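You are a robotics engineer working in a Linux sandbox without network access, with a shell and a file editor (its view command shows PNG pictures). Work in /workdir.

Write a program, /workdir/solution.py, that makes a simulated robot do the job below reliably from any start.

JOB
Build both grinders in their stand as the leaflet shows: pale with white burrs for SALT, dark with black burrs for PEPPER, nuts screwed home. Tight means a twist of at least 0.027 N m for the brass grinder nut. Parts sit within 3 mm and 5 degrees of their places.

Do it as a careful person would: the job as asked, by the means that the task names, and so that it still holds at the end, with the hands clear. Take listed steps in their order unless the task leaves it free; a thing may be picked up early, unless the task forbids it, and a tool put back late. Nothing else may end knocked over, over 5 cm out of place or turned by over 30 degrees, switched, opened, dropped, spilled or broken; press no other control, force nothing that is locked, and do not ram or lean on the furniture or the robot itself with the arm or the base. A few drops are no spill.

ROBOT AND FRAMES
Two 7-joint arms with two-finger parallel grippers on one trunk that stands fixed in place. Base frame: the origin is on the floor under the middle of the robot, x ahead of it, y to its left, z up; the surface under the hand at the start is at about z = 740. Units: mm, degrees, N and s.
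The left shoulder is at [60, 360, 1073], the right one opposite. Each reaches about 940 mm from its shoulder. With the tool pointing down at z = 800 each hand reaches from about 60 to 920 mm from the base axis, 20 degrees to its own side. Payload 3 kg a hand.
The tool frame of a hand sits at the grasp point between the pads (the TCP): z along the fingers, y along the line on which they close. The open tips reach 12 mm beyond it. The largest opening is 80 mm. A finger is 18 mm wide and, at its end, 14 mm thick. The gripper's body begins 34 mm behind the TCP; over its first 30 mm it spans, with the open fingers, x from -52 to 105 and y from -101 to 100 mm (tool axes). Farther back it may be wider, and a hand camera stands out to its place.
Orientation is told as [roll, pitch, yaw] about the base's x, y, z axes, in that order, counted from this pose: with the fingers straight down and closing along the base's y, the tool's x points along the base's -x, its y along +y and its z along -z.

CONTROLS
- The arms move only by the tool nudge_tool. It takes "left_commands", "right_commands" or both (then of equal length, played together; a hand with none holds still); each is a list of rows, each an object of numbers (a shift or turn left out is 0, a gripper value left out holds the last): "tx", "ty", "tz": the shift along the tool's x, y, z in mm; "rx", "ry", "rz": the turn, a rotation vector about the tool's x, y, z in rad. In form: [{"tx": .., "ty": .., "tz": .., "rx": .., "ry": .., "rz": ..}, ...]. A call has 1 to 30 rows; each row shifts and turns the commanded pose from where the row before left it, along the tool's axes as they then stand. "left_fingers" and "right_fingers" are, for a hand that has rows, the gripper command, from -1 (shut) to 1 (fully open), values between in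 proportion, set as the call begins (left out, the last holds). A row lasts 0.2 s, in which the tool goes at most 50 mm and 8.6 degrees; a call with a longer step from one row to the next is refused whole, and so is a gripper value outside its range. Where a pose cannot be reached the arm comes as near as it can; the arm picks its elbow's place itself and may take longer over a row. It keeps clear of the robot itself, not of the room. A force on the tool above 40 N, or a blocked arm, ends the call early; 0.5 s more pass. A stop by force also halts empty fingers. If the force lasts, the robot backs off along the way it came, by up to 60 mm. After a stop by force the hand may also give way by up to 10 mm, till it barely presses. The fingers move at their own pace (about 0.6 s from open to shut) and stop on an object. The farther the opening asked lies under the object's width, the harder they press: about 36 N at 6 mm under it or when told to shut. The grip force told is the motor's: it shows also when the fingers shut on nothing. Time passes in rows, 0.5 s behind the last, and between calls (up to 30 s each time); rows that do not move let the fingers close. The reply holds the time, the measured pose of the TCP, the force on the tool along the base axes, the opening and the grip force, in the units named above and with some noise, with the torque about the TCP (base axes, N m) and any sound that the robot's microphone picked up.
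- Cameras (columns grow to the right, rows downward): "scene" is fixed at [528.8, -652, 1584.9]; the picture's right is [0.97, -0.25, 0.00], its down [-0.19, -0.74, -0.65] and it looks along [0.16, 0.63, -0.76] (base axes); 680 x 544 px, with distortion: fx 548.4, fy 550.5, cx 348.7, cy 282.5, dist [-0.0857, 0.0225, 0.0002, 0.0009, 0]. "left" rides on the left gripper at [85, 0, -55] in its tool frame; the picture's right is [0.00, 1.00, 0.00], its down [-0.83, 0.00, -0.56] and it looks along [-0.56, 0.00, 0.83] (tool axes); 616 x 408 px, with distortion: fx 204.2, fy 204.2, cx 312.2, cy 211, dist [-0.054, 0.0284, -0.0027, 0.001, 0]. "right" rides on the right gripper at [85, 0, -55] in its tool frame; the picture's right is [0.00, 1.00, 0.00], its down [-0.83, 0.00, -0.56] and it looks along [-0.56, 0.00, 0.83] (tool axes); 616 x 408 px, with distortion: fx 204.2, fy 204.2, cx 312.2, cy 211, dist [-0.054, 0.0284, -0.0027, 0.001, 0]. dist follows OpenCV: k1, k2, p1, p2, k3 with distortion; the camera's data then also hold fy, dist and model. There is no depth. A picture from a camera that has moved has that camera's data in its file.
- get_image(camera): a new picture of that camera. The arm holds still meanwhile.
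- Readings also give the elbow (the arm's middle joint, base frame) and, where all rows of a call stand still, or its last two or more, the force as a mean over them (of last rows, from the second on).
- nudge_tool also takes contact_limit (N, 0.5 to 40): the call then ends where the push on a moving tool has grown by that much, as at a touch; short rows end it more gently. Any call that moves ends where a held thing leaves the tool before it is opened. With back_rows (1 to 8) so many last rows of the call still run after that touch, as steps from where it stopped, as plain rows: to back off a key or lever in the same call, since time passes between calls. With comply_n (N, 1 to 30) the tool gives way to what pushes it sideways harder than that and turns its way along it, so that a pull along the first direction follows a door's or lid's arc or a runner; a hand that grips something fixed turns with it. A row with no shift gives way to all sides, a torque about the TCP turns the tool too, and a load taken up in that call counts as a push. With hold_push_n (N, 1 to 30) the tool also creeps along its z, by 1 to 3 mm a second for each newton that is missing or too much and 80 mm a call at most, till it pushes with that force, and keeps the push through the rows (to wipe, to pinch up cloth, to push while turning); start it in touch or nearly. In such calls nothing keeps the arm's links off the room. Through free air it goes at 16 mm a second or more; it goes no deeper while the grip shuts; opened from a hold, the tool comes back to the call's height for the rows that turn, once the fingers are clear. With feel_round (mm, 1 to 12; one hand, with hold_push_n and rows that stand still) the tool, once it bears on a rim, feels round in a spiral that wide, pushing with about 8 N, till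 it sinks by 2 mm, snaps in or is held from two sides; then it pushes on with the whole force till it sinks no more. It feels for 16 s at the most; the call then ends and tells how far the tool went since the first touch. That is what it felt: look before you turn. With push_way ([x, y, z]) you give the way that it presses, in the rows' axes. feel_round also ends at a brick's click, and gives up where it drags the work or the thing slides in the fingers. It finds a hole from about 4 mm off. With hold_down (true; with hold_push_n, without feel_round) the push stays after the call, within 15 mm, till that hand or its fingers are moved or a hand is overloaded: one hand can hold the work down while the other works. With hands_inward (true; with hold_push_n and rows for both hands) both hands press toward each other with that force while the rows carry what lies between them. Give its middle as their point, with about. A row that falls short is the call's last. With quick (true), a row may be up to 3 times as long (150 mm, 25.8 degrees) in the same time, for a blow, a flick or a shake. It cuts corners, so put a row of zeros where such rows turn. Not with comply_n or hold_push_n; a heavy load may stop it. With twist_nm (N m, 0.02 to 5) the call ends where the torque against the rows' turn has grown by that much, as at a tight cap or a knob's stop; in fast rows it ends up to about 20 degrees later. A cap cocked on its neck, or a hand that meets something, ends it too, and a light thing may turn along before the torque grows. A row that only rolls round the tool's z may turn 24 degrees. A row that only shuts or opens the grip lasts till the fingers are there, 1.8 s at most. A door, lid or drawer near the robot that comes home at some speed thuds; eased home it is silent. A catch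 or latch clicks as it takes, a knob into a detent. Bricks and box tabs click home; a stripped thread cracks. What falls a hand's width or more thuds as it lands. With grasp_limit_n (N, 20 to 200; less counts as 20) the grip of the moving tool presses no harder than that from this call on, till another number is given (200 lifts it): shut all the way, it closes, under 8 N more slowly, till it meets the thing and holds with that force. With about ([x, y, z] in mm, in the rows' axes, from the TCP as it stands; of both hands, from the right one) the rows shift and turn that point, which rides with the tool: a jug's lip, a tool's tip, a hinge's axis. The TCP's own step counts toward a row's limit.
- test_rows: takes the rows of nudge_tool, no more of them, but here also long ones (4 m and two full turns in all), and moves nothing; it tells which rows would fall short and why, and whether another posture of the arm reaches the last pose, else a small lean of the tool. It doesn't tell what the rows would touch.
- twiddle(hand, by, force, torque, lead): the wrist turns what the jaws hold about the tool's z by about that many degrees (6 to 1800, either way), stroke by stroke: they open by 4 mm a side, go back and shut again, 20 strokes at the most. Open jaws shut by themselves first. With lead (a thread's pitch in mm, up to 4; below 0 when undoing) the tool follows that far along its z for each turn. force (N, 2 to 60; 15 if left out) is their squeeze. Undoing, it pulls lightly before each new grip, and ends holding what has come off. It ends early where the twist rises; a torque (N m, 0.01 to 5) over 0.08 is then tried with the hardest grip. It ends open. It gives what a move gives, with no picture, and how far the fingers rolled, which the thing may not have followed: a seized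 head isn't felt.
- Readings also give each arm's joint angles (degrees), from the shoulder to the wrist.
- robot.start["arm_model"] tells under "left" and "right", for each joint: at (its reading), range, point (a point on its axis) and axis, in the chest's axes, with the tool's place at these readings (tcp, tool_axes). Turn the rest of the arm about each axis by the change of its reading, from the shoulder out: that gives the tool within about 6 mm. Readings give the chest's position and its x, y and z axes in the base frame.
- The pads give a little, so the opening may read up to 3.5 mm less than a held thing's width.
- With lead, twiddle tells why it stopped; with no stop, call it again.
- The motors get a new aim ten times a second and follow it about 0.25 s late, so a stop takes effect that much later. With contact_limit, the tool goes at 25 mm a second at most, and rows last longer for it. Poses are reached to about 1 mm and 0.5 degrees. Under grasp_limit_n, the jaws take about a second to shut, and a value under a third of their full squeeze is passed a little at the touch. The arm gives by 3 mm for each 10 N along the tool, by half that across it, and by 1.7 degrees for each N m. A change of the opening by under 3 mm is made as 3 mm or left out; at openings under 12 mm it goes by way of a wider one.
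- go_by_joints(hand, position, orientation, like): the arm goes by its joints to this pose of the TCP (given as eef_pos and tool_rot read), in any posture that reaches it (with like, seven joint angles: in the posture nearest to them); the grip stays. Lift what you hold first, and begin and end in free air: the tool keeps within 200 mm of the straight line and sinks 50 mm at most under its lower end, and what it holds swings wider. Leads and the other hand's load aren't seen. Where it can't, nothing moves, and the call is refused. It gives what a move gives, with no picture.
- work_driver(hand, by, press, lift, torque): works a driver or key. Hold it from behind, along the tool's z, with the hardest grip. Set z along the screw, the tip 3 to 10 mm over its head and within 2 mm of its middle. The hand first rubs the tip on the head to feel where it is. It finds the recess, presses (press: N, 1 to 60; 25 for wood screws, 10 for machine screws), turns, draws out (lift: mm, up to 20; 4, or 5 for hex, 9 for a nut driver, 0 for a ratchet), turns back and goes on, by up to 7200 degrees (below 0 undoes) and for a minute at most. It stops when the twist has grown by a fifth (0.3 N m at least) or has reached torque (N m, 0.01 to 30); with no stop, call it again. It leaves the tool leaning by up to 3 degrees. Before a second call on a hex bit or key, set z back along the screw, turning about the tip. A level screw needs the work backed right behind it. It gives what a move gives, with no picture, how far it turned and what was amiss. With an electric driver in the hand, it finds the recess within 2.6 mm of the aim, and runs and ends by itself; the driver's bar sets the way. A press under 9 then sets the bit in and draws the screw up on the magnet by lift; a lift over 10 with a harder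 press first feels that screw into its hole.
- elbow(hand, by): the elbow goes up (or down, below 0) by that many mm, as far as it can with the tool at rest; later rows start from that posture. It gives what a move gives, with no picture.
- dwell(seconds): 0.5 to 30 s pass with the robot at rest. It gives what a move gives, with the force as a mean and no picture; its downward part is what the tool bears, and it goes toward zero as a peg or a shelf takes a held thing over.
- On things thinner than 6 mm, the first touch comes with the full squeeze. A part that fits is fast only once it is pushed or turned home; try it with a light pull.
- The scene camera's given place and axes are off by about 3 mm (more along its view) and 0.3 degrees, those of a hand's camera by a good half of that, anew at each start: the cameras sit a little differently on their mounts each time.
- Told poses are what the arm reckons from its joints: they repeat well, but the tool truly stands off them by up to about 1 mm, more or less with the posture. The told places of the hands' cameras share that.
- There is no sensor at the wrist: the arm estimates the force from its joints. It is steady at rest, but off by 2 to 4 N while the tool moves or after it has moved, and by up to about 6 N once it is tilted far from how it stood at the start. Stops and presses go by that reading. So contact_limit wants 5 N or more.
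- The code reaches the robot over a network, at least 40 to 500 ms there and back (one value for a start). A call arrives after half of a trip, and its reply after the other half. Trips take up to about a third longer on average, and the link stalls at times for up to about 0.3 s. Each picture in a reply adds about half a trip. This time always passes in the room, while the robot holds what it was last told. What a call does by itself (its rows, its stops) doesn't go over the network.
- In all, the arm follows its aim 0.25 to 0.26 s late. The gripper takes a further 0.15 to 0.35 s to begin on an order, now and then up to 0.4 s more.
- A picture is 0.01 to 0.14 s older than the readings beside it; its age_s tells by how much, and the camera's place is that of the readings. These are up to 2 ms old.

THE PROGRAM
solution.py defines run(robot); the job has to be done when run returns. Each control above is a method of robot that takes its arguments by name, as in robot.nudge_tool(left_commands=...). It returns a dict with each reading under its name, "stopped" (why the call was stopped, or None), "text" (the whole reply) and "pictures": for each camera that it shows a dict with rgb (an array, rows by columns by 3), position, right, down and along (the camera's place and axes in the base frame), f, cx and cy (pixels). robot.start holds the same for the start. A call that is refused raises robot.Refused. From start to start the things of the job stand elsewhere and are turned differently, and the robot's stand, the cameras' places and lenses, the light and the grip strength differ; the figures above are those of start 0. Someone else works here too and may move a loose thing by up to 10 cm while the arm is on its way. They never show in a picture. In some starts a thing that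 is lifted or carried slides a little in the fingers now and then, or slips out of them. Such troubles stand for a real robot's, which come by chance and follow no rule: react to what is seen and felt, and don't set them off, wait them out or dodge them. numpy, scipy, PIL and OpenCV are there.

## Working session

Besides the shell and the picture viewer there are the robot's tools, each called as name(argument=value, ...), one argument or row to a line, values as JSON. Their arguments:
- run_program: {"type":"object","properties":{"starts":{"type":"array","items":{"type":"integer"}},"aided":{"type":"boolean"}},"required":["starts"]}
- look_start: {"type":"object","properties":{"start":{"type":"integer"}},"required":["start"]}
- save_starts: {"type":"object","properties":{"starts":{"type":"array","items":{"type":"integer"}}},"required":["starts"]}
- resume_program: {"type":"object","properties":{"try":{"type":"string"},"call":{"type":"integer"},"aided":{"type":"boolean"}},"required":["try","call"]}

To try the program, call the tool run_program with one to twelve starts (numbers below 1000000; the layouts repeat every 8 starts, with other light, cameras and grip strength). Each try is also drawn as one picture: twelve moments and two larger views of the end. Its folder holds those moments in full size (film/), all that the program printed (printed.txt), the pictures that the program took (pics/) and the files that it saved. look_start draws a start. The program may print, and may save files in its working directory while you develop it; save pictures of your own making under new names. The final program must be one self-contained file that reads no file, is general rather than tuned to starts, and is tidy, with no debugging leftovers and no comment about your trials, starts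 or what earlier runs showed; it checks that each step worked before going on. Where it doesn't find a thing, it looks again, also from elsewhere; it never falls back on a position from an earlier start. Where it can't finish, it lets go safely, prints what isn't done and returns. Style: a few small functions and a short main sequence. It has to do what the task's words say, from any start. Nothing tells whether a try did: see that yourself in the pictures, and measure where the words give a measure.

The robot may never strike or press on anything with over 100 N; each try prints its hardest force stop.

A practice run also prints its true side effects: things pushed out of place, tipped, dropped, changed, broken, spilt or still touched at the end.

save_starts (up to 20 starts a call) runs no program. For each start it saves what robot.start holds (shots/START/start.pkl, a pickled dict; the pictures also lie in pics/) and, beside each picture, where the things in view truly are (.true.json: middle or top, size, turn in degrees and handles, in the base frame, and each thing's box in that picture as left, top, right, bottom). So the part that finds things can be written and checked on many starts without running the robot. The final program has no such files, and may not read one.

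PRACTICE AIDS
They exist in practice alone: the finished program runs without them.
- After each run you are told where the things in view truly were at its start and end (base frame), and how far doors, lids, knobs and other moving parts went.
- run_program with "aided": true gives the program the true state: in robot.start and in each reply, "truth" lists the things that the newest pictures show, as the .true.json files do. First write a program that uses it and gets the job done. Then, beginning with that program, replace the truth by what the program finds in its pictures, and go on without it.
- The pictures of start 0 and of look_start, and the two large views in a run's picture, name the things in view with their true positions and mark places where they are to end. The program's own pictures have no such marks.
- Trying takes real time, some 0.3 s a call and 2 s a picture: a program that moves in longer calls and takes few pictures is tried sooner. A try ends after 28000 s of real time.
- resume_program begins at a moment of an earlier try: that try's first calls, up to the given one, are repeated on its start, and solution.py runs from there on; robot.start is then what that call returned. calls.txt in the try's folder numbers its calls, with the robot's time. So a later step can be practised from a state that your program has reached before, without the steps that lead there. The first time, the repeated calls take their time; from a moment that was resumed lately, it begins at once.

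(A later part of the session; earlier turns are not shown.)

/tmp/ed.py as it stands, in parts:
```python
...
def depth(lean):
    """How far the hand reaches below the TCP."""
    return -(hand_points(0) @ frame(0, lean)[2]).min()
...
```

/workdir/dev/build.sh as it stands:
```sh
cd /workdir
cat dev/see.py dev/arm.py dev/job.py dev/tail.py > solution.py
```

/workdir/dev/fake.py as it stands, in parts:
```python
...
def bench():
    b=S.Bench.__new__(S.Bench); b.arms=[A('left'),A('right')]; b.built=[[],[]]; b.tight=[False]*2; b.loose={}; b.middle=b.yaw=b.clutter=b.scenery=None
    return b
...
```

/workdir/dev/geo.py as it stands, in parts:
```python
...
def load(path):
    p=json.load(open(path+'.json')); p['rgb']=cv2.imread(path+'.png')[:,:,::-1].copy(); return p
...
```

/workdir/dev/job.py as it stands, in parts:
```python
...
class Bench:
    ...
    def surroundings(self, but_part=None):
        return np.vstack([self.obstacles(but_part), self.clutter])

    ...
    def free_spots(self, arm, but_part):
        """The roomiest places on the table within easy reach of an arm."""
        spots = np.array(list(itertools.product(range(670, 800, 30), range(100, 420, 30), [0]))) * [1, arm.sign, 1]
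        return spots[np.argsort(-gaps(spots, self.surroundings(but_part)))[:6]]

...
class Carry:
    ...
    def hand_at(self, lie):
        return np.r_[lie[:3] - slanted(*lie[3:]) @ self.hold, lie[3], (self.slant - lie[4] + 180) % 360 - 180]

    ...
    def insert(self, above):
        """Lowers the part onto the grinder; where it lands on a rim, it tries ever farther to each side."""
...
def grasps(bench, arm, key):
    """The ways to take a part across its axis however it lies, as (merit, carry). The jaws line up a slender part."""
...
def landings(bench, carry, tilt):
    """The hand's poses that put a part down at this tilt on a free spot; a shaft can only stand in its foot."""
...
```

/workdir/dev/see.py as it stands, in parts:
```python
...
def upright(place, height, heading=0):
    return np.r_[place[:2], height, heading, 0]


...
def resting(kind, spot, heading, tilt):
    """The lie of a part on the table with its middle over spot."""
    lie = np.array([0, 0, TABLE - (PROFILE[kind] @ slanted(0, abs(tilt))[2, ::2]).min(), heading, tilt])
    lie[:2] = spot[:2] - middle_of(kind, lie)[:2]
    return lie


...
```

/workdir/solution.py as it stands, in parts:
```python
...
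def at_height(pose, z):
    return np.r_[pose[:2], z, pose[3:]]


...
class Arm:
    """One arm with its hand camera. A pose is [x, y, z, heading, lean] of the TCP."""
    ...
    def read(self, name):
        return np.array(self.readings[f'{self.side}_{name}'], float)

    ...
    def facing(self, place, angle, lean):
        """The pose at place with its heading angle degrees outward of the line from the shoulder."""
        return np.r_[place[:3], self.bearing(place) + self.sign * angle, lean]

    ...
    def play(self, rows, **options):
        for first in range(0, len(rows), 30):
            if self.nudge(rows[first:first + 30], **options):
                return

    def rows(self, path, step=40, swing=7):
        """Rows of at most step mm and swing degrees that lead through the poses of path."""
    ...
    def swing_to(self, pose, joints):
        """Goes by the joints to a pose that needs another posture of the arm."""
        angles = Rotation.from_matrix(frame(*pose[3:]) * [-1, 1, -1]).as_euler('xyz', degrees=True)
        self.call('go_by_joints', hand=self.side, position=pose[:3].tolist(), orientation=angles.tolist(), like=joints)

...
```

```bash
cd /workdir && grep -nE '!!|PLAN|INSPECT' runs/029_start23/dev.txt | cut -c1-260 | head -70; echo ------; grep -nE '!!|PLAN|INSPECT' runs/029_start16/dev.txt | cut -c1-260 | head -70
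```

```text
3:52    shows foot 0.16 0.57 !! ABSENT
4:52 PLAN ('foot', 0) left [629.4 121.2 762.9 -22.7  10. ] [778.7   4.5 776.9 -26.3  10. ]  [  0.    0.  -22.9] 10
15:98 PLAN ('foot', 1) right [ 641.  -141.5  762.9    0.6   10. ] [801.3 -92.3 776.9  29.9  10. ]  [  0.    0.  -22.9] 10
26:136 PLAN ('shaft', 0) right [ 889.  -323.8  865.7  -37.5   25. ] [779.1   3.4 877.7  26.8  25. ]  [   0.     0.  -118.7] 25
40:180 PLAN ('shaft', 1) right [ 867.2 -257.2  865.7    7.3   25. ] [801.5 -93.3 877.7  29.8  25. ]  [   0.     0.  -118.7] 25
45:193 !! TEST DROP ('shaft', 1) 64
46:198 !! TROUBLE test drop
47:288    INSPECT ('shaft', 1) [ 809.1 -301.4  758.7] [206.9 102.2] q 0.52 views 6 err [3.1 0.6 0.7] true tilt 102
49:288 PLAN ('shaft', 1) right [ 766.4 -323.1  757.1   23.    45. ] [ 793.2  -96.   877.1 -160.2  -57.2]  [  -8.6   -0.  -118.1] -57
63:361 PLAN ('ring', 0) left [689.8 238.8 757.9 -10.9  20. ] [778.5   3.4 879.9 -26.4  20. ]  [  0.    0.  -17.9] 20
75:404 PLAN ('ring', 1) right [ 683.6 -215.1  757.9   13.1   20. ] [802.3 -92.1 879.9  29.8  20. ]  [  0.    0.  -17.9] 20
86:439      !! sound heard: thud
88:452 PLAN ('spring', 0) left [818.2 222.7 758.9  39.7  20. ] [778.1   3.8 878.9 -26.4  20. ]  [  0.    0.  -18.9] 20
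93:466 !! TEST DROP ('spring', 0) 62
94:471 !! TROUBLE test drop
95:547    INSPECT ('spring', 0) [836.6 253.  746.4] [410.2  95.1] q 0.47 views 6 err [-0.4  1.  -0.6] true tilt 90
97:547 PLAN ('body', 0) left [853.6 317.1 820.  -23.1  10. ] [700.  160.  820.   72.6  10. ] table [  0.   0. -80.] 10
101:620    INSPECT ('body', 0) [699.2 158.8 785. ] [0. 0.] q 0.48 views 4 err [0.2 0.8 0. ] true tilt 0
102:620 PLAN ('body', 1) left [889.6 216.4 820.  -29.8  15. ] [730.  400.  820.   93.4  15. ] table [  0.   0. -80.] 15
106:686    INSPECT ('body', 1) [730.6 400.7 785. ] [0. 0.] q 0.47 views 4 err [-0.4  0.7  0. ] true tilt 0
107:686 PLAN ('spring', 0) left [839.2 256.1 753.5  52.4   0. ] [792.3 192.4 754.5  46.9   5.1] table [  7.5  -0.  -14.3] 95
108:694    low q 0.53 w 24.7 tilt 95.1 err [-0.1  1.4 -0.6] t90 !! OFF
109:696    low q 0.44 w 24.7 tilt 95.1 err [-0.8  1.1 -0.6] t90 !! OFF
111:752    INSPECT ('spring', 0) [790.4 189.7 745.7] [406.6  92.6] q 0.50 views 4 err [ 0.4  0.7 -1.3] true tilt 90
112:752 PLAN ('spring', 0) left [790.4 189.7 753.5  46.9   0. ] [789.8 189.7 754.8  46.9   2.6] table [  7.8  -0.  -10.6] 93
116:819    INSPECT ('spring', 0) [791.1 190.2 746. ] [49.2 90.5] q 0.49 views 4 err [ 0.1  1.2 -1. ] true tilt 90
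117:819 PLAN ('spring', 0) left [791.1 190.2 753.5  46.9   0. ] [790.  190.  754.5  46.9   0.5] table [  7.5   0.  -10.9] 90
121:885    INSPECT ('spring', 0) [789.6 190.  745.8] [407.1  90.6] q 0.51 views 4 err [-0.4  1.  -1.2] true tilt 90
122:885 PLAN ('spring', 0) left [789.6 190.  753.5  46.9   0. ] [789.9 189.9 754.7  46.9   0.6] table [  7.7  -0.  -10.9] 91
126:948    INSPECT ('spring', 0) [790.9 190.5 745.7] [49.3 89.9] q 0.50 views 4 err [-0.1  0.5 -1.3] true tilt 90
127:948 PLAN ('spring', 0) left [790.9 190.5 753.5  46.9   0. ] [790.  190.  754.8  46.9   0. ] table [  7.8  -0.  -11. ] 90
131:1007    INSPECT ('spring', 0) [789.8 190.2 745.8] [407.1  93. ] q 0.50 views 4 err [-0.2  0.2 -1.2] true tilt 90
132:1007 PLAN ('spring', 0) left [789.8 190.2 753.5  46.9   0. ] [789.7 189.7 754.7  46.9   3. ] table [  7.7  -0.  -10.6] 93
134:1015 !! TROUBLE a part has been moved
135:1094    INSPECT ('spring', 0) [789.9 190.2 745.6] [767.6  88.3] q 0.53 views 6 err [-0.1  0.2 -1.4] true tilt 90
137:1094 PLAN ('spring', 0) left [789.9 190.2 753.5  46.9   0. ] [790.  190.  755.2  46.9   0. ] table [  7.9   0.  -11.2] 88
141:1162    INSPECT ('spring', 0) [789.9 190.1 746. ] [48.6 90. ] q 0.51 views 4 err [-0.1  1.1 -1. ] true tilt 90
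142:1162 !! DEAD spring 0 the spring for SALT could not be fitted
143:1172 PLAN ('spring', 1) right [ 799.9 -206.4  757.9  -88.3   10. ] [801.  -93.9 877.9  39.8  10. ]  [  0.    0.  -17.9] 10
155:1221 PLAN ('body', 1) left [730.6 400.7 824.8   3.5  45. ] [800.9 -94.2 854.8  18.5  45. ]  [  0.    0.  -84.8] 45
169:1270 PLAN ('crown', 1) right [ 778.3 -263.   762.9    7.7   15. ] [800.9 -92.7 875.9  39.8  15. ]  [  0.    0.  -22.9] 15
174:1287 !! TEST DROP ('crown', 1) 98
175:1291      !! sound heard: thud
176:1293 !! TROUBLE test drop
177:1385    INSPECT ('crown', 1) [ 790.1 -268.5  759.5] [0. 0.] q 0.54 views 6 err [ 0.1 -0.5  0.5] true tilt 0
179:1385 PLAN ('crown', 1) right [ 790.1 -268.5  762.9    7.1   15. ] [801.  -93.8 875.9  39.8  15. ]  [  0.    0.  -22.9] 15
192:1444 PLAN ('nut', 1) right [ 625.1 -257.4  757.4   10.3   15. ] [801.  -94.5 914.9  19.7  15. ]  [  0.    0.  -17.4] 15
206:1502    side q 0.30 w 80.0 err [  28.9 -380.   113.5] t0 !! OFF
------
3:64    shows foot 0.29 0.38 !! ABSENT
4:64 PLAN ('foot', 0) left [640.3 118.1 762.9 -22.6  10. ] [759.7  18.3 776.9 -26.   10. ]  [  0.    0.  -22.9] 10
15:123 PLAN ('foot', 1) right [645.6 -41.1 762.9  28.6  10. ] [787.5 -78.6 776.9  31.1  10. ]  [  0.    0.  -22.9] 10
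20:145 !! TEST DROP ('foot', 1) 69
21:151 !! TROUBLE test drop
22:254    INSPECT ('foot', 1) [656.4 -22.8 751. ] [0. 0.] q 0.47 views 6 err [-0.6  0.2  0. ] true tilt 0
24:254 PLAN ('foot', 1) left [656.4 -22.8 763.9 -22.7  20. ] [787.4 -77.8 777.9 -31.   20. ]  [  0.    0.  -23.9] 20
35:316 PLAN ('shaft', 0) right [ 860.8 -308.9  865.7   23.7   25. ] [759.8  17.9 877.7  28.4  25. ]  [   0.     0.  -118.7] 25
49:364 PLAN ('shaft', 1) right [ 855.4 -238.8  865.7    8.7   25. ] [786.3 -77.4 877.7  31.3  25. ]  [   0.     0.  -118.7] 25
63:420 PLAN ('ring', 0) left [654.3 251.8 757.9 -10.3  20. ] [758.1  18.2 879.9 -26.1  20. ]  [  0.    0.  -17.9] 20
75:481 PLAN ('ring', 1) right [ 631.2 -231.3  757.9   12.7   20. ] [786.9 -78.6 879.9  31.2  20. ]  [  0.    0.  -17.9] 20
80:505    target q 0.48 w 32.6 slid [-1.4 -0.9 -2.5] q 0.52 !! SLID err [1.1 1.1 2.9] t0
87:541 PLAN ('spring', 0) left [829.7 127.7 759.2  53.2  25. ] [758.3  18.5 879.2 -26.1  25. ]  [  0.    0.  -19.2] 25
99:605 PLAN ('spring', 1) right [ 808.2 -174.8  757.9  -56.1   10. ] [786.6 -78.7 877.9  41.2  10. ]  [  0.    0.  -17.9] 10
104:622 !! TEST DROP ('spring', 1) 65
105:628 !! TROUBLE test drop
106:725    INSPECT ('spring', 1) [ 829.5 -185.8  746.5] [492.5  93. ] q 0.41 views 6 err [ 0.5  1.2 -0.5] true tilt 90
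108:725 PLAN ('spring', 1) right [ 826.8 -182.9  753.5  -57.     0. ] [ 668.9 -156.6  754.2  -71.8   -3. ] table [ -7.2   0.  -14.6] -93
112:806    INSPECT ('spring', 1) [ 670.6 -161.1  747.2] [107.7  90.5] q 0.49 views 4 err [0.6 0.9 0.2] true tilt 90
113:806 PLAN ('spring', 1) right [ 669.4 -157.3  756.2 -251.6  -25. ] [ 692.5 -188.   759.2  -15.1   51.5] table [  9.   -0.  -14.9] 66
117:892    INSPECT ('spring', 1) [ 696.8 -189.2  751. ] [0. 0.] q 0.49 views 4 None
118:892 PLAN ('spring', 1) right [ 696.8 -189.2  758.9   -5.    20. ] [786.2 -77.9 878.9  31.2  20. ]  [  0.    0.  -18.9] 20
122:913    gripped q 0.45 w 13.4 err [-1.1  0.7 -0. ] t180 !! OFF
123:921    target q 0.46 w 13.2 err [-1.6 -0.4 -0.1] t179 !! OFF
126:925    entry q 0.44 w 13.2 err [-1.   0.2 -0. ] t179 !! OFF
130:956 PLAN ('body', 1) left [813.6 193.2 824.8 -12.5  45. ] [786.  -77.7 854.8  28.9  45. ]  [  0.    0.  -84.8] 45
144:1010 PLAN ('body', 0) left [894.9 302.  824.8  -4.   45. ] [758.8  17.4 854.8 -26.1  45. ]  [  0.    0.  -84.8] 45
158:1063 PLAN ('crown', 0) left [784.5 278.2 762.9  -6.4  15. ] [759.2  18.3 875.9 -26.   15. ]  [  0.    0.  -22.9] 15
163:1081 !! TEST DROP ('crown', 0) 69
164:1087 !! TROUBLE test drop
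165:1199    INSPECT ('crown', 0) [840.2 240.8 758.8] [  2.7 179.8] q 0.49 views 6 err [ 0.2 -0.2 -1.2] true tilt 180
167:1199 PLAN ('crown', 0) left [840.2 240.8 759.3  91.3 -30. ] [759.7 249.6 768.   51.1  60. ] table [  0.  -0. -19.] 150
171:1290    INSPECT ('crown', 0) [773.  238.  763.9] [ 71.3 118.2] q 0.20 views 4 err [-12.    8.   -2.1] true tilt 90
172:1408    INSPECT ('crown', 0) [784.8 230.5 765.7] [51.8 88.8] q 0.49 views 6 err [-0.2  0.5 -0.3] true tilt 90
174:1408 PLAN ('crown', 0) left [786.3 232.4 765.8  50.  -25. ] [760.2 250.2 764.8  51.1  56.8] table [  0.   0. -22.] 64
178:1445      !! stop nudge_tool stopped in row 7 (left hand): the held thing left the tool; the commanded pose is now the measured one
179:1445      !! sound heard: thud
180:1445 !! TROUBLE it slipped out of the left hand
181:1539    INSPECT ('crown', 0) [882.4 483.8 762.3] [13.3 37.3] q 0.65 views 4 err [ 0.4 -0.2  0.3] true tilt 38
183:1539 !! DEAD crown 0 no hand gets at the crown for SALT
184:1551 PLAN ('crown', 1) right [ 706.7 -286.4  762.9    6.5   15. ] [787.4 -77.5 875.9  41.2  15. ]  [  0.    0.  -22.9] 15
198:1612 PLAN ('nut', 1) right [ 751.9 -379.6  757.4   -1.6   15. ] [787.1 -76.9 914.9  21.3  15. ]  [  0.    0.  -17.4] 15
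212:1684    side q 0.31 w 80.1 err [ -94.8 -562.2  110.5] t38 !! OFF
```

```bash
cd /workdir && sed -n 118,132p runs/029_start22/dev.txt | cut -c1-300; sed -n 186,196p runs/029_start22/dev.txt | cut -c1-300; grep -n -E '^ *[0-9]+' runs/029_start22/calls.txt | awk -F: '{print}' | sed -n 1,3p | cut -c1-300; awk '{ if ($0 ~ /9[12][0-9]\.[0-9]/) print }' runs/029_start22/calls.txt | cut -c1-220 | head -20; tail -12 runs/029_start22/calls.txt | cut -c1-220; cat runs/029_start22/printed.txt | tail
```

```text
889      push -4.8 [805.2   2.2 873.6 -25.8  10. ] [-1.4  0.1  1.4]
902    shows spring 0.38 0.31 
908 PLAN ('spring', 1) right [ 730.9 -219.7  756.5   11.8    0. ] [795.5 -96.3 876.5  19.7   0. ]  [  0.    0.  -16.5] 0
912    hover q 0.55 w 29.4 err [-0.4  0.6  0. ] t0
915    low q 0.58 w 29.4 err [0.3 0.1 0. ] t0
921      !! stop nudge_tool stopped in row 1 (right hand): the force on the tool passed its limit at 40 N (the readings are from after the stop); the commanded pose is now the me
923    grip 13.0 14 [ -0.5   0.  -16.8]
923    gripped q 0.56 w 13.0 err [-0.5 -0.3 -0.2] t0
930    target q 0.62 w 13.0 err [-0.9 -0.3 -0.2] t0
930      stand [-0.3 -0.2] 0.1 0.5
930      stack [ 0.1 -0.1] 0.51
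935    entry q 0.65 w 13.0 err [-0.3 -0.5 -0.2] t1
935      axis-foot [0.4 0.4]
950      push -4.6 [795.6 -96.8 872.2  19.4   0.1] [0.7 0.4 2.5]
963    shows spring 0.41 0.29 
1176      push -2.0 [795.4 -96.5 911.3  19.6  15.2] [-0.4 -1.   4.9]
1178      key 25 [796.  -96.7 911.9  -5.4  15. ]
1181      key 50 [795.  -96.4 911.4 -30.   14.9]
1183      key 25 [796.1 -96.4 912.   -5.7  14.5]
1186      key 0 [795.1 -97.  911.3  19.7  15.2]
1188      key -19 [794.8 -96.4 908.8  38.9  15.2]
1196      push 0.0 [795.3 -96.9 876.3  19.9  15. ] [1.7 0.1 1.2]
1208    shows crown 0.45 0.12 
1214 !! DEAD nut 0 the right hand does not get to [ 580. -400. 1000.]
1214 !! DEAD nut 1 no hand gets at the nut for PEPPER
1:1 6.3 s nudge_tool
2:2 12.8 s nudge_tool
3:3 13.3 s get_image
469 911.6 s nudge_tool
470 912.1 s get_image
471 915.0 s nudge_tool
472 915.6 s get_image
473 917.3 s nudge_tool
474 919.5 s nudge_tool
475 921.2 s nudge_tool
476 922.6 s nudge_tool
477 923.1 s get_image
478 925.6 s nudge_tool
479 928.2 s nudge_tool
805 1307.9 s test_rows
806 1308.4 s test_rows
807 1308.9 s test_rows
808 1309.4 s test_rows
809 1309.9 s test_rows
810 1310.4 s test_rows
811 1310.9 s test_rows
812 1311.6 s test_rows
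813 1312.1 s test_rows
814 1312.6 s test_rows
815 1313.9 s nudge_tool
816 1315.1 s nudge_tool
The shaft for SALT: test drop
The ring for SALT: test drop
The ring for PEPPER: test drop
DEAD nut 0 the right hand does not get to [ 580. -400. 1000.]
DEAD nut 1 no hand gets at the nut for PEPPER
SALT: nut not fitted, nut not tight
PEPPER: nut not fitted, nut not tight
```

```bash
cd /workdir && cat dev/kin.py | head -80; cat dev/fake.py; cat /tmp/t7.py
```

```text
import numpy as np, pickle
from scipy.spatial.transform import Rotation as Rot
R0=np.diag([-1.,1,-1])
class Kin:
    def __init__(s,m,chest):
        s.at=np.radians(m['at']); s.lim=np.radians(m['range']); s.pt=np.array(m['point'])+chest
        s.ax=np.array(m['axis']); s.ax/=np.linalg.norm(s.ax,axis=1)[:,None]; s.tcp=np.array(m['tcp'])+chest
        s.R=np.array(m['tool_axes']).T
    def fk(s,q):
        R=np.eye(3);t=np.zeros(3);P=[];A=[]
        Rs=Rot.from_rotvec(s.ax*(q-s.at)[:,None]).as_matrix()
        for i in range(7):
            P.append(R@s.pt[i]+t);A.append(R@s.ax[i])
            t=t+R@(s.pt[i]-Rs[i]@s.pt[i]);R=R@Rs[i]
        return R@s.tcp+t,R@s.R,np.array(P),np.array(A)
    def ik(s,p,R,q0,n=60):
        q=q0.copy()
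        for _ in range(n):
            pp,RR,P,A=s.fk(q)
            e=np.r_[(p-pp)/300,Rot.from_matrix(R@RR.T).as_rotvec()]
            if np.linalg.norm(e)<3e-4: break
            J=np.r_[np.cross(A,pp-P).T/300,A.T]
            d=J.T@np.linalg.solve(J@J.T+1e-3*np.eye(6),e)
            d*=min(1,0.3/np.abs(d).max())
            q=np.clip(q+d,s.lim[:,0],s.lim[:,1])
        return q,np.linalg.norm(e)*300
def tool(tilt,head,flip):
    """fingers lean by tilt toward heading head; flip: camera on far/top side"""
    return Rot.from_euler('ZY',[head,-tilt],degrees=True).as_matrix()@R0@(np.diag([-1.,-1,1]) if flip else np.eye(3))
if __name__=='__main__':
    s=pickle.load(open('/workdir/shots/0/start.pkl','rb'))
    K={h:Kin(s['arm_model'][h],np.array([0,0,1073.])) for h in ('left','right')}
    np.set_printoptions(precision=0,suppress=True,linewidth=200)
    for h,p in [('left',(815,1,900)),('left',(815,1,790)),('left',(795,-95,900)),('left',(795,-95,830)),('left',(945,264,810)),('left',(945,264,940)),('left',(620,236,757)),('right',(903,-173,880)),('right',(815,50,900)),('right',(600,-200,757)),('right',(740,-390,757))]:
      for tilt in (0,15,30,45,57,75):
        for head in (0,np.degrees(np.arctan2(p[1]-(360 if h=='left' else -360),p[0]-60))):
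          k=K[h];q0=k.at.copy();q0[6]=-np.pi*.9
          q,e=k.ik(np.array(p,float),tool(tilt,head,1),q0,200)
          print(h,p,tilt,round(head),np.degrees(q),round(e,1),end='   |  ')
        print()
import sys,time; sys.path.insert(0,'/workdir/dev'); sys.path.insert(0,'/workdir')
from ds import *
import solution as S
S.say=lambda *a:None
class A(S.Arm):
    def __init__(s,side): s.side=side; s.sign=1 if side=='left' else -1; s.shoulder=np.array([60,360*s.sign,1073])
    def reaches(s,p): return s.spans(*p)
    def park(s): pass
def bench():
    b=S.Bench.__new__(S.Bench); b.arms=[A('left'),A('right')]; b.built=[[],[]]; b.tight=[False]*2; b.loose={}; b.middle=b.yaw=b.clutter=b.scenery=None
    return b
def sview(e):
    p=pic(e); return S.View(p,np.array(p['position'])-e['axes']@MOUNT[e['side']],e['axes'],e['width'],e['off'])
import sys; sys.path.insert(0,'/workdir/dev')
from fake import *
np.set_printoptions(precision=0,suppress=True,linewidth=200)
rng=np.random.default_rng(int(sys.argv[1]))
loose,mid,yaw,cl,sc=pickle.load(open('/tmp/B16.pkl','rb'))
cases=[(k,t) for k in S.PARTS for t in S.RESTS[k] if t]
for kind,tilt in cases[int(sys.argv[1])::2]:
  for trial in range(3):
    b=bench(); b.middle,b.yaw,b.clutter=mid,yaw,cl
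    b.built=[list(S.PARTS)[:list(S.PARTS).index(kind)] for i in (0,1)]
    b.loose={(kind,0):S.resting(kind,np.array([rng.uniform(640,880),rng.choice([-1,1])*rng.uniform(180,400)]),rng.uniform(0,360),tilt)}
    out=[f'{kind} {tilt} at {b.loose[kind,0][[0,1,3]]}']; t0=time.time()
    for step in range(6):
        try: c=S.plan_next(b,(kind,0))
        except S.Trouble as e: out.append('!!'+str(e)); break
        lie=c.part_at(c.put)
        out.append(f'{c.arm.side[0]} L{c.take[4]:.0f}->{c.put[4]:.0f} tilt {lie[4]:.0f} h{-c.hold[2]:.0f}'+' FIT'*(not c.to_table))
        if not c.to_table: break
        t=lie[4]; t=(t+180)%360-180
        r=min(S.RESTS[kind],key=lambda r:abs(r-abs(t)))
        if kind=='shaft': r=94
        b.loose[kind,0]=S.resting(kind,S.middle_of(kind,lie),lie[3]+180*(t<0),r)
    print(' | '.join(out),'%.0fs'%(time.time()-t0),flush=True)
```

```bash
cd /workdir && awk '$2>1195 && $2<1222' runs/029_start22/calls.txt; python - <<'E'
import pickle,numpy as np
L=pickle.load(open('runs/029_start22/log.pkl','rb'))
for e in L:
    if 905<e['t']<935 or e['t']>1190: print(e['tag'],e['side'],round(e['t']),e['n'],np.round(e['pose'],1))
E
ls runs/029_start22/pics | head -3; ls runs/029_start22; awk '$2>700 && $2<720' runs/029_start17/calls.txt
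```

```text
623 1195.8 s nudge_tool
624 1197.4 s nudge_tool
625 1198.7 s nudge_tool
626 1200.5 s nudge_tool
627 1201.0 s test_rows
628 1203.8 s nudge_tool
629 1205.4 s nudge_tool
630 1205.9 s get_image
631 1208.0 s nudge_tool
632 1210.1 s nudge_tool
633 1212.3 s nudge_tool
634 1213.5 s nudge_tool
635 1214.1 s test_rows
636 1214.6 s test_rows
637 1215.2 s test_rows
638 1215.7 s test_rows
639 1216.2 s test_rows
640 1216.7 s test_rows
641 1217.2 s test_rows
642 1217.7 s test_rows
643 1218.3 s test_rows
644 1218.9 s test_rows
645 1219.4 s test_rows
646 1219.9 s test_rows
647 1220.4 s test_rows
648 1221.0 s test_rows
649 1221.5 s test_rows
hover right 912 112 [ 7.314e+02 -2.194e+02  9.440e+02  1.190e+01 -2.000e-01]
low right 915 113 [ 7.294e+02 -2.204e+02  7.824e+02  1.190e+01 -2.000e-01]
gripped right 923 114 [ 7.308e+02 -2.206e+02  7.568e+02  1.190e+01  5.000e-01]
target right 930 115 [ 7.254e+02 -1.212e+02  9.446e+02  1.990e+01  2.000e-01]
entry right 935 116 [ 7.960e+02 -9.740e+01  9.259e+02  1.990e+01 -1.000e-01]
check right 1205 141 [ 673.8 -140.7  888.5   19.7   45.3]
000_left.json
000_left.png
000_right.json
calls.txt
dev.txt
film
film.png
log.pkl
pics
printed.txt
solution.py
422 700.5 s nudge_tool
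423 702.7 s nudge_tool
424 704.1 s nudge_tool
425 705.1 s nudge_tool
426 705.4 s get_image
427 707.6 s nudge_tool
428 710.8 s nudge_tool
429 712.9 s nudge_tool
430 714.1 s nudge_tool
431 715.1 s nudge_tool
432 716.2 s nudge_tool
433 718.6 s nudge_tool
```

```bash
cd /workdir && sh dev/build.sh && cat >> solution.py <<'E'
def run(robot):
    rd = dict(robot.start)
    arm = Arm.__new__(Arm); arm.robot, arm.side, arm.readings, arm.sign = robot, 'right', rd, -1
    arm.shoulder = np.array([60, -360, 1073]); arm.home = np.array([580, -400, 1000, 0, 10.0])
    print(arm.pose, arm.read('joint angles'), arm.read('elbow'), arm.width)
    goal = arm.home if arm.width > 30 else arm.facing(np.array([711, 3, 1030.]), 0, 25)
    print(goal)
    print(robot.test_rows(right_commands=arm.rows([goal], 900, 60))['text'])
    print(robot.test_rows(right_commands=arm.rows([goal], 35)[:30])['text'])
    for k in range(2):
        arm.play(arm.rows([goal], 35) + [{}]); print([l for l in rd['text'].split('\n') if 'reach' in l or 'short' in l or 'allow' in l]); print(arm.pose, arm.read('joint angles'), arm.read('elbow'))
    if arm.width > 30:
        arm.swing_to(at_height(arm.home, 1110), [0, 0, 0, 125, 0, 45, -180]); print(arm.pose, arm.read('joint angles'), arm.read('elbow'))
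E
cp solution.py /tmp/probe2.py
```

```text
(no output)
```

resume_program(
  try="029_start22",
  call=631,
)

```text
start 22: the program ran to its end; ended at 1217 s after 5 calls; force stops 1, the hardest at 40 N; side effects: none; picture: runs/031_start22/film.png
truly, at the start (base frame, mm): grinder stand middle [800.0, -47.0, 751.0], turned -96.0 degrees; grinder foot middle [682.0, 97.0, 751.0], turned -61.0 degrees; white burr shaft middle [898.0, -236.0, 818.0], turned -91.0 degrees; white burr ring middle [621.0, 222.0, 749.0], turned -87.0 degrees; grinder spring middle [776.0, 208.0, 751.0], turned -70.0 degrees; pale grinder body middle [887.0, 310.0, 785.0], turned -85.0 degrees; pale grinder crown middle [694.0, 192.0, 759.0], turned -97.0 degrees; grinder foot middle [651.0, -44.0, 751.0], turned -122.0 degrees; black burr shaft middle [899.0, -166.0, 818.0], turned -91.0 degrees; black burr ring middle [600.0, -201.0, 749.0], turned -93.0 degrees; grinder spring middle [730.0, -221.0, 751.0], turned -98.0 degrees; dark grinder body middle [837.0, 167.0, 785.0], turned -104.0 degrees; dark grinder crown middle [684.0, -278.0, 759.0], turned -105.0 degrees; brass grinder nut middle [643.0, 359.0, 748.0], turned -91.0 degrees; brass grinder nut middle [787.0, -398.0, 748.0], turned -126.0 degrees; drying rack arm middle [761.0, 528.0, 760.0], turned -90.0 degrees
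truly, at the end (base frame, mm): grinder stand middle [800.0, -47.0, 751.0], turned -96.0 degrees; grinder foot middle [805.0, 2.0, 765.0], turned -112.0 degrees; white burr shaft middle [805.0, 2.0, 830.0], turned 80.0 degrees; white burr ring middle [805.0, 2.0, 779.0], turned -89.0 degrees; grinder spring middle [805.0, 2.0, 796.0], turned -139.0 degrees; pale grinder body middle [805.0, 2.0, 815.0], turned -108.0 degrees; pale grinder crown middle [805.0, 2.0, 872.0], turned -107.0 degrees; grinder foot middle [795.0, -97.0, 765.0], turned -130.0 degrees; black burr shaft middle [795.0, -97.0, 831.0], turned -86.0 degrees; black burr ring middle [795.0, -97.0, 779.0], turned -25.0 degrees; grinder spring middle [795.0, -96.0, 796.0], turned -103.0 degrees; dark grinder body middle [795.0, -96.0, 815.0], turned -82.0 degrees; dark grinder crown middle [795.0, -97.0, 872.0], turned -92.0 degrees; brass grinder nut middle [643.0, 359.0, 748.0], turned -91.0 degrees; brass grinder nut middle [787.0, -398.0, 748.0], turned -126.0 degrees; drying rack arm middle [761.0, 528.0, 760.0], turned -90.0 degrees
truly, parts that move: pizza box lid flap turns from 90 (shut) to 0 (open) degrees: 0 at the start, 0 to 0 on the way, 0 at the end
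[ 673.6 -140.3  944.8   19.8   45.3] [  -1.2   25.    14.3  109.8 -126.5   -1.8  -63.4] [ 265.9 -344.  1325.8] 80.0
[ 580. -400. 1000.    0.   10.]
every row is in reach
every row is in reach
["right joints allow a turn about the tool's z of: [340.0, -20.0]"]
[ 580.9 -399.9  999.9    0.3   10. ] [ -56.5   -5.2   51.9  136.6    8.5   36.9 -191.1] [ 125.9 -343.  1392.1]
["right joints allow a turn about the tool's z of: [340.0, -20.0]"]
[ 580.9 -400.7 1000.    -0.2    9.9] [ -56.6   -5.2   52.1  136.6    7.5   36.8 -189.9] [ 125.9 -343.  1392.1]
[ 580.  -400.2 1110.    -0.1   10.3] [   6.7  -11.6  -10.8  128.3   -1.9   52.8 -183. ] [  77.9 -373.1 1399. ]
```

resume_program(
  try="029_start17",
  call=429,
)

```text
start 17: the program ran to its end; ended at 718 s after 6 calls; force stops 0; side effects: grinder salt shaft is still touched; picture: runs/032_start17/film.png
truly, at the start (base frame, mm): grinder stand middle [758.0, -1.0, 751.0], turned -119.0 degrees; grinder foot middle [665.0, 177.0, 751.0], turned -83.0 degrees; white burr shaft middle [856.0, -281.0, 818.0], turned -94.0 degrees; white burr ring middle [681.0, 270.0, 749.0], turned -91.0 degrees; grinder spring middle [813.0, 178.0, 751.0], turned -104.0 degrees; pale grinder body middle [902.0, 324.0, 785.0], turned -79.0 degrees; pale grinder crown middle [746.0, 245.0, 759.0], turned -105.0 degrees; grinder foot middle [626.0, -187.0, 751.0], turned -103.0 degrees; black burr shaft middle [861.0, -211.0, 818.0], turned -94.0 degrees; black burr ring middle [693.0, -197.0, 749.0], turned -88.0 degrees; grinder spring middle [775.0, -186.0, 751.0], turned -58.0 degrees; dark grinder body middle [880.0, 205.0, 785.0], turned -113.0 degrees; dark grinder crown middle [725.0, -281.0, 759.0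], turned -54.0 degrees; brass grinder nut middle [634.0, 282.0, 748.0], turned -66.0 degrees; brass grinder nut middle [675.0, -379.0, 748.0], turned -61.0 degrees; shaft block middle [859.0, -246.0, 749.0], turned -94.0 degrees
truly, at the end (base frame, mm): grinder stand middle [759.0, -1.0, 751.0], turned -119.0 degrees; grinder foot middle [784.0, 43.0, 765.0], turned -109.0 degrees; white burr shaft middle [756.0, -357.0, 1016.0], turned 39.0 degrees; white burr ring middle [681.0, 270.0, 749.0], turned -91.0 degrees; grinder spring middle [813.0, 178.0, 751.0], turned -104.0 degrees; pale grinder body middle [902.0, 324.0, 785.0], turned -79.0 degrees; pale grinder crown middle [746.0, 245.0, 759.0], turned -105.0 degrees; grinder foot middle [734.0, -45.0, 765.0], turned -95.0 degrees; black burr shaft middle [861.0, -211.0, 818.0], turned -94.0 degrees; black burr ring middle [693.0, -197.0, 749.0], turned -88.0 degrees; grinder spring middle [775.0, -186.0, 751.0], turned -58.0 degrees; dark grinder body middle [880.0, 205.0, 785.0], turned -113.0 degrees; dark grinder crown middle [725.0, -281.0, 759.0], turned -54.0 degrees; brass grinder nut middle [634.0, 282.0, 748.0], turned -66.0 degrees; brass grinder nut middle [675.0, -379.0, 748.0], turned -61.0 degrees; drying rack arm middle [761.0, 528.0, 760.0], turned -90.0 degrees
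truly, parts that move: pizza box lid flap turns from 90 (shut) to 0 (open) degrees: 0 at the start, 0 to 0 on the way, 0 at the end
[ 777.9 -381.9 1029.  -239.9   33.6] [-11.3  61.8   4.8  28.7  23.  110.   55.6] [ 373.1 -415.1 1150. ] 5.3
[ 711.     3.  1030.    29.1   25. ]
right hand would fall short: row 1, 2, 3, 4, 5 (row 1: the arm is stretched; short by 76.0 mm and 53.0 degrees; another posture of the arm reaches the last pose)
right hand would fall short: row 1, 2, 3, 4, 5, 6, 7, 8, 9, 10, 11, 12, 13, 14, 15, 16, 17, 18, 19, 20, 21, 22, 23, 24, 25, 26, 27, 28, 29, 30 (row 1: the arm is stretched; short by 8.0 mm and 6.0 degrees; another posture of the arm reaches the last pose)
['right hand out of reach, approached as far as the arm can: row 1 (row 1: the arm is stretched; short by 8.0 mm and 6.0 degrees)', "right joints allow a turn about the tool's z of: [60.0, -270.0]"]
[ 775.5 -381.8 1028.8 -238.    33.4] [-12.6  64.6  11.1  24.   17.1 112.2  55.7] [ 376.  -414.  1134.9]
['right hand out of reach, approached as far as the arm can: row 1 (row 1: the arm is stretched; short by 8.0 mm and 6.0 degrees)', "right joints allow a turn about the tool's z of: [60.0, -270.0]"]
[ 773.3 -382.1 1028.  -236.2   33.1] [-12.6  63.7  11.   25.5  16.5 112.1  53.8] [ 375. -414. 1140.]
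```

```bash
cd /workdir && sh dev/build.sh && awk '$2>745 && $2<775' runs/029_start23/calls.txt | tr '\n' ';'; cat > /tmp/t8.py <<'E'
import sys; sys.path.insert(0,'/workdir/dev')
from fake import *
np.set_printoptions(precision=0,suppress=True,linewidth=200)
loose,mid,yaw,cl,sc=pickle.load(open('/tmp/B23.pkl','rb'))
b=bench(); b.middle,b.yaw,b.clutter=mid,yaw,cl
b.built=[list(S.PARTS)[:3] for i in (0,1)]
b.loose={k:v for k,v in loose.items() if k[0] in ('spring','crown','nut')}
b.loose['body',0]=S.upright(np.array([699,159]),740); b.loose['body',1]=S.upright(np.array([730,400]),740)
b.loose['spring',0]=S.resting('spring',np.array([790,190]),47,90)
print({k:v for k,v in b.loose.items()})
for arm in b.arms:
    for m,c in S.grasps(b,arm,('spring',0)): print(arm.side,round(m,1),c.take,round(c.slant),c.hold)
print(b.free_spots(b.arms[0],('spring',0)))
E
python /tmp/t8.py
```

```text
491 745.6 s nudge_tool;492 748.4 s nudge_tool;493 750.1 s nudge_tool;494 750.2 s get_image;495 752.3 s nudge_tool;496 755.8 s test_rows;497 760.4 s nudge_tool;498 760.5 s get_image;499 762.9 s nudge_tool;500 763.0 s get_image;501 764.1 s nudge_tool;502 765.2 s nudge_tool;503 766.3 s nudge_tool;504 767.3 s nudge_tool;505 768.8 s nudge_tool;506 770.0 s nudge_tool;507 770.8 s nudge_tool;508 772.7 s nudge_tool;509 774.9 s nudge_tool;{('crown', 0): array([772., 286., 740.,   0.,   0.]), ('crown', 1): array([ 778., -263.,  740.,    0.,    0.]), ('spring', 0): array([782., 182., 747.,  47.,  90.]), ('spring', 1): array([ 800., -206.,  740.,    0.,    0.]), ('nut', 0): array([659., 313., 740.,   0.,   0.]), ('nut', 1): array([ 625., -258.,  740.,    0.,    0.]), ('body', 0): array([699, 159, 740,   0,   0]), ('body', 1): array([730, 400, 740,   0,   0])}
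left -1.3 [790. 190. 755.  27. -10.] 80 [  8.  -0. -11.]
left 0.7 [790. 190. 754.  27.  -5.] 85 [  7.  -0. -11.]
left 1.8 [790. 190. 754.  27.   0.] 90 [  6.  -0. -11.]
left 1.7 [790. 190. 754.  27.   5.] 95 [  7.  -0. -11.]
left 0.1 [790. 190. 755.  27.  10.] 100 [  8.  -0. -11.]
left -5.3 [790. 190. 756.  27.  15.] 105 [  9.  -0. -11.]
left -1.5 [790. 190. 755.  37. -15.] 75 [  8.   0. -11.]
left 0.7 [790. 190. 755.  37. -10.] 80 [  8.   0. -11.]
left 2.7 [790. 190. 754.  37.  -5.] 85 [  7.   0. -11.]
left 3.8 [790. 190. 754.  37.   0.] 90 [  6.   0. -11.]
left 3.7 [790. 190. 754.  37.   5.] 95 [  7.   0. -11.]
left 1.0 [790. 190. 755.  37.  10.] 100 [  8.   0. -11.]
left -4.0 [790. 190. 756.  37.  15.] 105 [  9.   0. -11.]
left 3.2 [790. 190. 756.  47. -20.] 70 [  9.  -0. -11.]
left 4.9 [790. 190. 755.  47. -15.] 75 [  8.  -0. -11.]
left 5.2 [790. 190. 755.  47. -10.] 80 [  8.  -0. -11.]
left 5.5 [790. 190. 754.  47.  -5.] 85 [  7.  -0. -11.]
left 5.8 [790. 190. 754.  47.   0.] 90 [  6.  -0. -11.]
left 5.7 [790. 190. 754.  47.   5.] 95 [  7.  -0. -11.]
left 5.7 [790. 190. 755.  47.  10.] 100 [  8.  -0. -11.]
left 4.7 [790. 190. 756.  47.  15.] 105 [  9.  -0. -11.]
left -1.9 [790. 190. 756.  47.  20.] 110 [  9.  -0. -11.]
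left 2.4 [790. 190. 756.  57. -25.] 65 [  9.   0. -11.]
left 2.6 [790. 190. 756.  57. -20.] 70 [  9.   0. -11.]
left 2.9 [790. 190. 755.  57. -15.] 75 [  8.   0. -11.]
left 3.1 [790. 190. 755.  57. -10.] 80 [  8.   0. -11.]
left 3.4 [790. 190. 754.  57.  -5.] 85 [  7.   0. -11.]
left 3.7 [790. 190. 754.  57.   0.] 90 [  6.   0. -11.]
left 3.6 [790. 190. 754.  57.   5.] 95 [  7.   0. -11.]
left 2.5 [790. 190. 755.  57.  10.] 100 [  8.   0. -11.]
left -3.6 [790. 190. 756.  57.  15.] 105 [  9.   0. -11.]
left -0.5 [790. 190. 759.  67. -30.] 60 [ 12.   0. -11.]
left 0.3 [790. 190. 756.  67. -25.] 65 [  9.   0. -11.]
left 0.6 [790. 190. 756.  67. -20.] 70 [  9.   0. -11.]
left 0.8 [790. 190. 755.  67. -15.] 75 [  8.   0. -11.]
left 1.0 [790. 190. 755.  67. -10.] 80 [  8.   0. -11.]
left 1.3 [790. 190. 754.  67.  -5.] 85 [  7.   0. -11.]
left 1.6 [790. 190. 754.  67.   0.] 90 [  6.   0. -11.]
left -4.4 [790. 190. 754.  67.   5.] 95 [  7.   0. -11.]
left -3.3 [790. 190. 756. 227. -20.] -110 [ -9.   0. -11.]
left 1.3 [790. 190. 755. 227. -15.] -105 [ -8.   0. -11.]
left 1.6 [790. 190. 755. 227. -10.] -100 [ -8.   0. -11.]
left 1.8 [790. 190. 754. 227.  -5.] -95 [ -7.   0. -11.]
left 2.4 [790. 190. 754. 227.   0.] -90 [ -6.   0. -11.]
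left 2.1 [790. 190. 754. 227.   5.] -85 [ -7.   0. -11.]
left 2.4 [790. 190. 755. 227.  10.] -80 [ -8.   0. -11.]
left 1.7 [790. 190. 756. 227.  15.] -75 [ -9.   0. -11.]
left 2.2 [790. 190. 756. 227.  20.] -70 [ -9.   0. -11.]
left -4.9 [790. 190. 755. 237. -15.] -105 [ -8.  -0. -11.]
left 1.1 [790. 190. 755. 237. -10.] -100 [ -8.  -0. -11.]
left 2.5 [790. 190. 754. 237.  -5.] -95 [ -7.  -0. -11.]
left 2.8 [790. 190. 754. 237.   0.] -90 [ -6.  -0. -11.]
left 2.7 [790. 190. 754. 237.   5.] -85 [ -7.  -0. -11.]
left 2.7 [790. 190. 755. 237.  10.] -80 [ -8.  -0. -11.]
left 2.4 [790. 190. 756. 237.  15.] -75 [ -9.  -0. -11.]
left 2.1 [790. 190. 756. 237.  20.] -70 [ -9.  -0. -11.]
left 1.9 [790. 190. 757. 237.  25.] -65 [-10.  -0. -11.]
left -5.5 [790. 190. 754. 247.  -5.] -95 [ -7.  -0. -11.]
left 0.7 [790. 190. 754. 247.   0.] -90 [ -6.  -0. -11.]
left 0.7 [790. 190. 754. 247.   5.] -85 [ -7.  -0. -11.]
left 0.6 [790. 190. 755. 247.  10.] -80 [ -8.  -0. -11.]
left 0.3 [790. 190. 756. 247.  15.] -75 [ -9.  -0. -11.]
left 0.1 [790. 190. 756. 247.  20.] -70 [ -9.  -0. -11.]
left -0.2 [790. 190. 757. 247.  25.] -65 [-10.  -0. -11.]
left -0.4 [790. 190. 757. 247.  30.] -60 [-10.  -0. -11.]
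left -0.5 [790. 190. 757. 247.  35.] -55 [-10.  -0. -11.]
left -1.5 [793. 193. 755.  27. -10.] 80 [  8.   0. -15.]
left 0.4 [793. 193. 754.  27.  -5.] 85 [  7.   0. -15.]
left 1.5 [793. 193. 754.  27.   0.] 90 [  6.   0. -15.]
left 1.4 [793. 193. 754.  27.   5.] 95 [  7.   0. -15.]
left 1.4 [793. 193. 755.  27.  10.] 100 [  8.   0. -15.]
left -1.8 [793. 193. 756.  27.  15.] 105 [  9.   0. -15.]
left -6.7 [793. 193. 756.  27.  20.] 110 [  9.   0. -15.]
left -1.8 [793. 193. 755.  37. -15.] 75 [  8.   0. -15.]
left 0.4 [793. 193. 755.  37. -10.] 80 [  8.   0. -15.]
left 2.4 [793. 193. 754.  37.  -5.] 85 [  7.   0. -15.]
left 3.5 [793. 193. 754.  37.   0.] 90 [  6.   0. -15.]
left 3.4 [793. 193. 754.  37.   5.] 95 [  7.   0. -15.]
left 3.4 [793. 193. 755.  37.  10.] 100 [  8.   0. -15.]
left -1.0 [793. 193. 756.  37.  15.] 105 [  9.   0. -15.]
left 3.7 [793. 193. 755.  47. -15.] 75 [  8.  -0. -15.]
left 4.9 [793. 193. 755.  47. -10.] 80 [  8.  -0. -15.]
left 5.1 [793. 193. 754.  47.  -5.] 85 [  7.  -0. -15.]
left 5.5 [793. 193. 754.  47.   0.] 90 [  6.  -0. -15.]
left 5.4 [793. 193. 754.  47.   5.] 95 [  7.  -0. -15.]
left 5.3 [793. 193. 755.  47.  10.] 100 [  8.  -0. -15.]
left 5.0 [793. 193. 756.  47.  15.] 105 [  9.  -0. -15.]
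left 1.5 [793. 193. 756.  47.  20.] 110 [  9.  -0. -15.]
left 2.0 [793. 193. 756.  57. -25.] 65 [  9.   0. -15.]
left 2.2 [793. 193. 756.  57. -20.] 70 [  9.   0. -15.]
left 2.5 [793. 193. 755.  57. -15.] 75 [  8.   0. -15.]
left 2.7 [793. 193. 755.  57. -10.] 80 [  8.   0. -15.]
left 3.0 [793. 193. 754.  57.  -5.] 85 [  7.   0. -15.]
left 3.3 [793. 193. 754.  57.   0.] 90 [  6.   0. -15.]
left 3.2 [793. 193. 754.  57.   5.] 95 [  7.   0. -15.]
left 3.2 [793. 193. 755.  57.  10.] 100 [  8.   0. -15.]
left -0.4 [793. 193. 756.  57.  15.] 105 [  9.   0. -15.]
left -0.9 [793. 193. 759.  67. -30.] 60 [ 12.  -0. -15.]
left -0.0 [793. 193. 756.  67. -25.] 65 [  9.  -0. -15.]
left 0.2 [793. 193. 756.  67. -20.] 70 [  9.  -0. -15.]
left 0.4 [793. 193. 755.  67. -15.] 75 [  8.  -0. -15.]
left 0.7 [793. 193. 755.  67. -10.] 80 [  8.  -0. -15.]
left 0.9 [793. 193. 754.  67.  -5.] 85 [  7.  -0. -15.]
left 1.3 [793. 193. 754.  67.   0.] 90 [  6.  -0. -15.]
left -1.6 [793. 193. 754.  67.   5.] 95 [  7.  -0. -15.]
left 0.2 [793. 193. 756. 227. -20.] -110 [ -9.   0. -15.]
left 1.4 [793. 193. 755. 227. -15.] -105 [ -8.   0. -15.]
left 1.6 [793. 193. 755. 227. -10.] -100 [ -8.   0. -15.]
left 2.1 [793. 193. 754. 227.  -5.] -95 [ -7.   0. -15.]
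left 2.2 [793. 193. 754. 227.   0.] -90 [ -6.   0. -15.]
left 2.4 [793. 193. 754. 227.   5.] -85 [ -7.   0. -15.]
left 2.1 [793. 193. 755. 227.  10.] -80 [ -8.   0. -15.]
left 2.0 [793. 193. 756. 227.  15.] -75 [ -9.   0. -15.]
left -1.8 [793. 193. 755. 237. -15.] -105 [ -8.  -0. -15.]
left 1.8 [793. 193. 755. 237. -10.] -100 [ -8.  -0. -15.]
left 2.1 [793. 193. 754. 237.  -5.] -95 [ -7.  -0. -15.]
left 2.4 [793. 193. 754. 237.   0.] -90 [ -6.  -0. -15.]
left 2.3 [793. 193. 754. 237.   5.] -85 [ -7.  -0. -15.]
left 2.3 [793. 193. 755. 237.  10.] -80 [ -8.  -0. -15.]
left 2.0 [793. 193. 756. 237.  15.] -75 [ -9.  -0. -15.]
left 1.8 [793. 193. 756. 237.  20.] -70 [ -9.  -0. -15.]
left 1.5 [793. 193. 757. 237.  25.] -65 [-10.  -0. -15.]
left -2.7 [793. 193. 754. 247.  -5.] -95 [ -7.   0. -15.]
left 0.4 [793. 193. 754. 247.   0.] -90 [ -6.   0. -15.]
left 0.3 [793. 193. 754. 247.   5.] -85 [ -7.   0. -15.]
left 0.2 [793. 193. 755. 247.  10.] -80 [ -8.   0. -15.]
left -0.1 [793. 193. 756. 247.  15.] -75 [ -9.   0. -15.]
left -0.3 [793. 193. 756. 247.  20.] -70 [ -9.   0. -15.]
left -0.5 [793. 193. 757. 247.  25.] -65 [-10.   0. -15.]
left -0.7 [793. 193. 757. 247.  30.] -60 [-10.   0. -15.]
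left -0.9 [793. 193. 757. 247.  35.] -55 [-10.   0. -15.]
[[790 190   0]
 [790 160   0]
 [790 130   0]
 [670 250   0]
 [700 250   0]
 [700 280   0]]
```

```bash
cd /workdir && cat >> /tmp/t8.py <<'E'
print('-----')
arm=b.arms[0]; key=('spring',0); obstacles=b.surroundings(key)
for m,c in S.grasps(b,arm,key):
    for tilt in (0,7,-7,14,-14):
        pose=c.hand_at(S.resting('spring',np.zeros(2),0,tilt)); fall=max(0,741.5+S.depth(pose[4])-pose[2])
        if fall<4 and -55<pose[4]<62:
            t0=time.time(); n=list(S.landings(b,c,tilt))
            print(round(m,1),c.take,tilt,pose,round(fall,1),len(n),round(time.time()-t0,2))
E
python /tmp/t8.py | sed -n '/-----/,$p'; python - <<'E'
import sys; sys.path.insert(0,'/workdir'); import solution as S
print([(l,round(S.depth(l),1)) for l in range(-60,70,5)])
E
```

```text
-----
-0.5 [790. 190. 759.  67. -30.] 14 [-12.  -0. 755.   0.  46.] 1.7 1 0.17
2.0 [793. 193. 756.  57. -25.] 14 [ -8.  -0. 758.   0.  51.] 0.2 0 0.17
-0.9 [793. 193. 759.  67. -30.] 7 [-12.   0. 757.   0.  53.] 3.5 0 0.15
-0.9 [793. 193. 759.  67. -30.] 14 [-11.   0. 759.   0.  46.] 0 3 0.17
-0.0 [793. 193. 756.  67. -25.] 14 [ -8.   0. 758.   0.  51.] 0.2 0 0.17
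[(-60, np.float64(73.8)), (-55, np.float64(65.4)), (-50, np.float64(56.6)), (-45, np.float64(47.4)), (-40, np.float64(37.8)), (-35, np.float64(27.9)), (-30, np.float64(17.8)), (-25, np.float64(14.7)), (-20, np.float64(14.4)), (-15, np.float64(13.9)), (-10, np.float64(13.4)), (-5, np.float64(12.7)), (0, np.float64(12.0)), (5, np.float64(12.8)), (10, np.float64(13.6)), (15, np.float64(14.2)), (20, np.float64(14.7)), (25, np.float64(15.1)), (30, np.float64(15.4)), (35, np.float64(15.6)), (40, np.float64(15.6)), (45, np.float64(15.6)), (50, np.float64(16.1)), (55, np.float64(21.4)), (60, np.float64(26.5)), (65, np.float64(31.5))]
```

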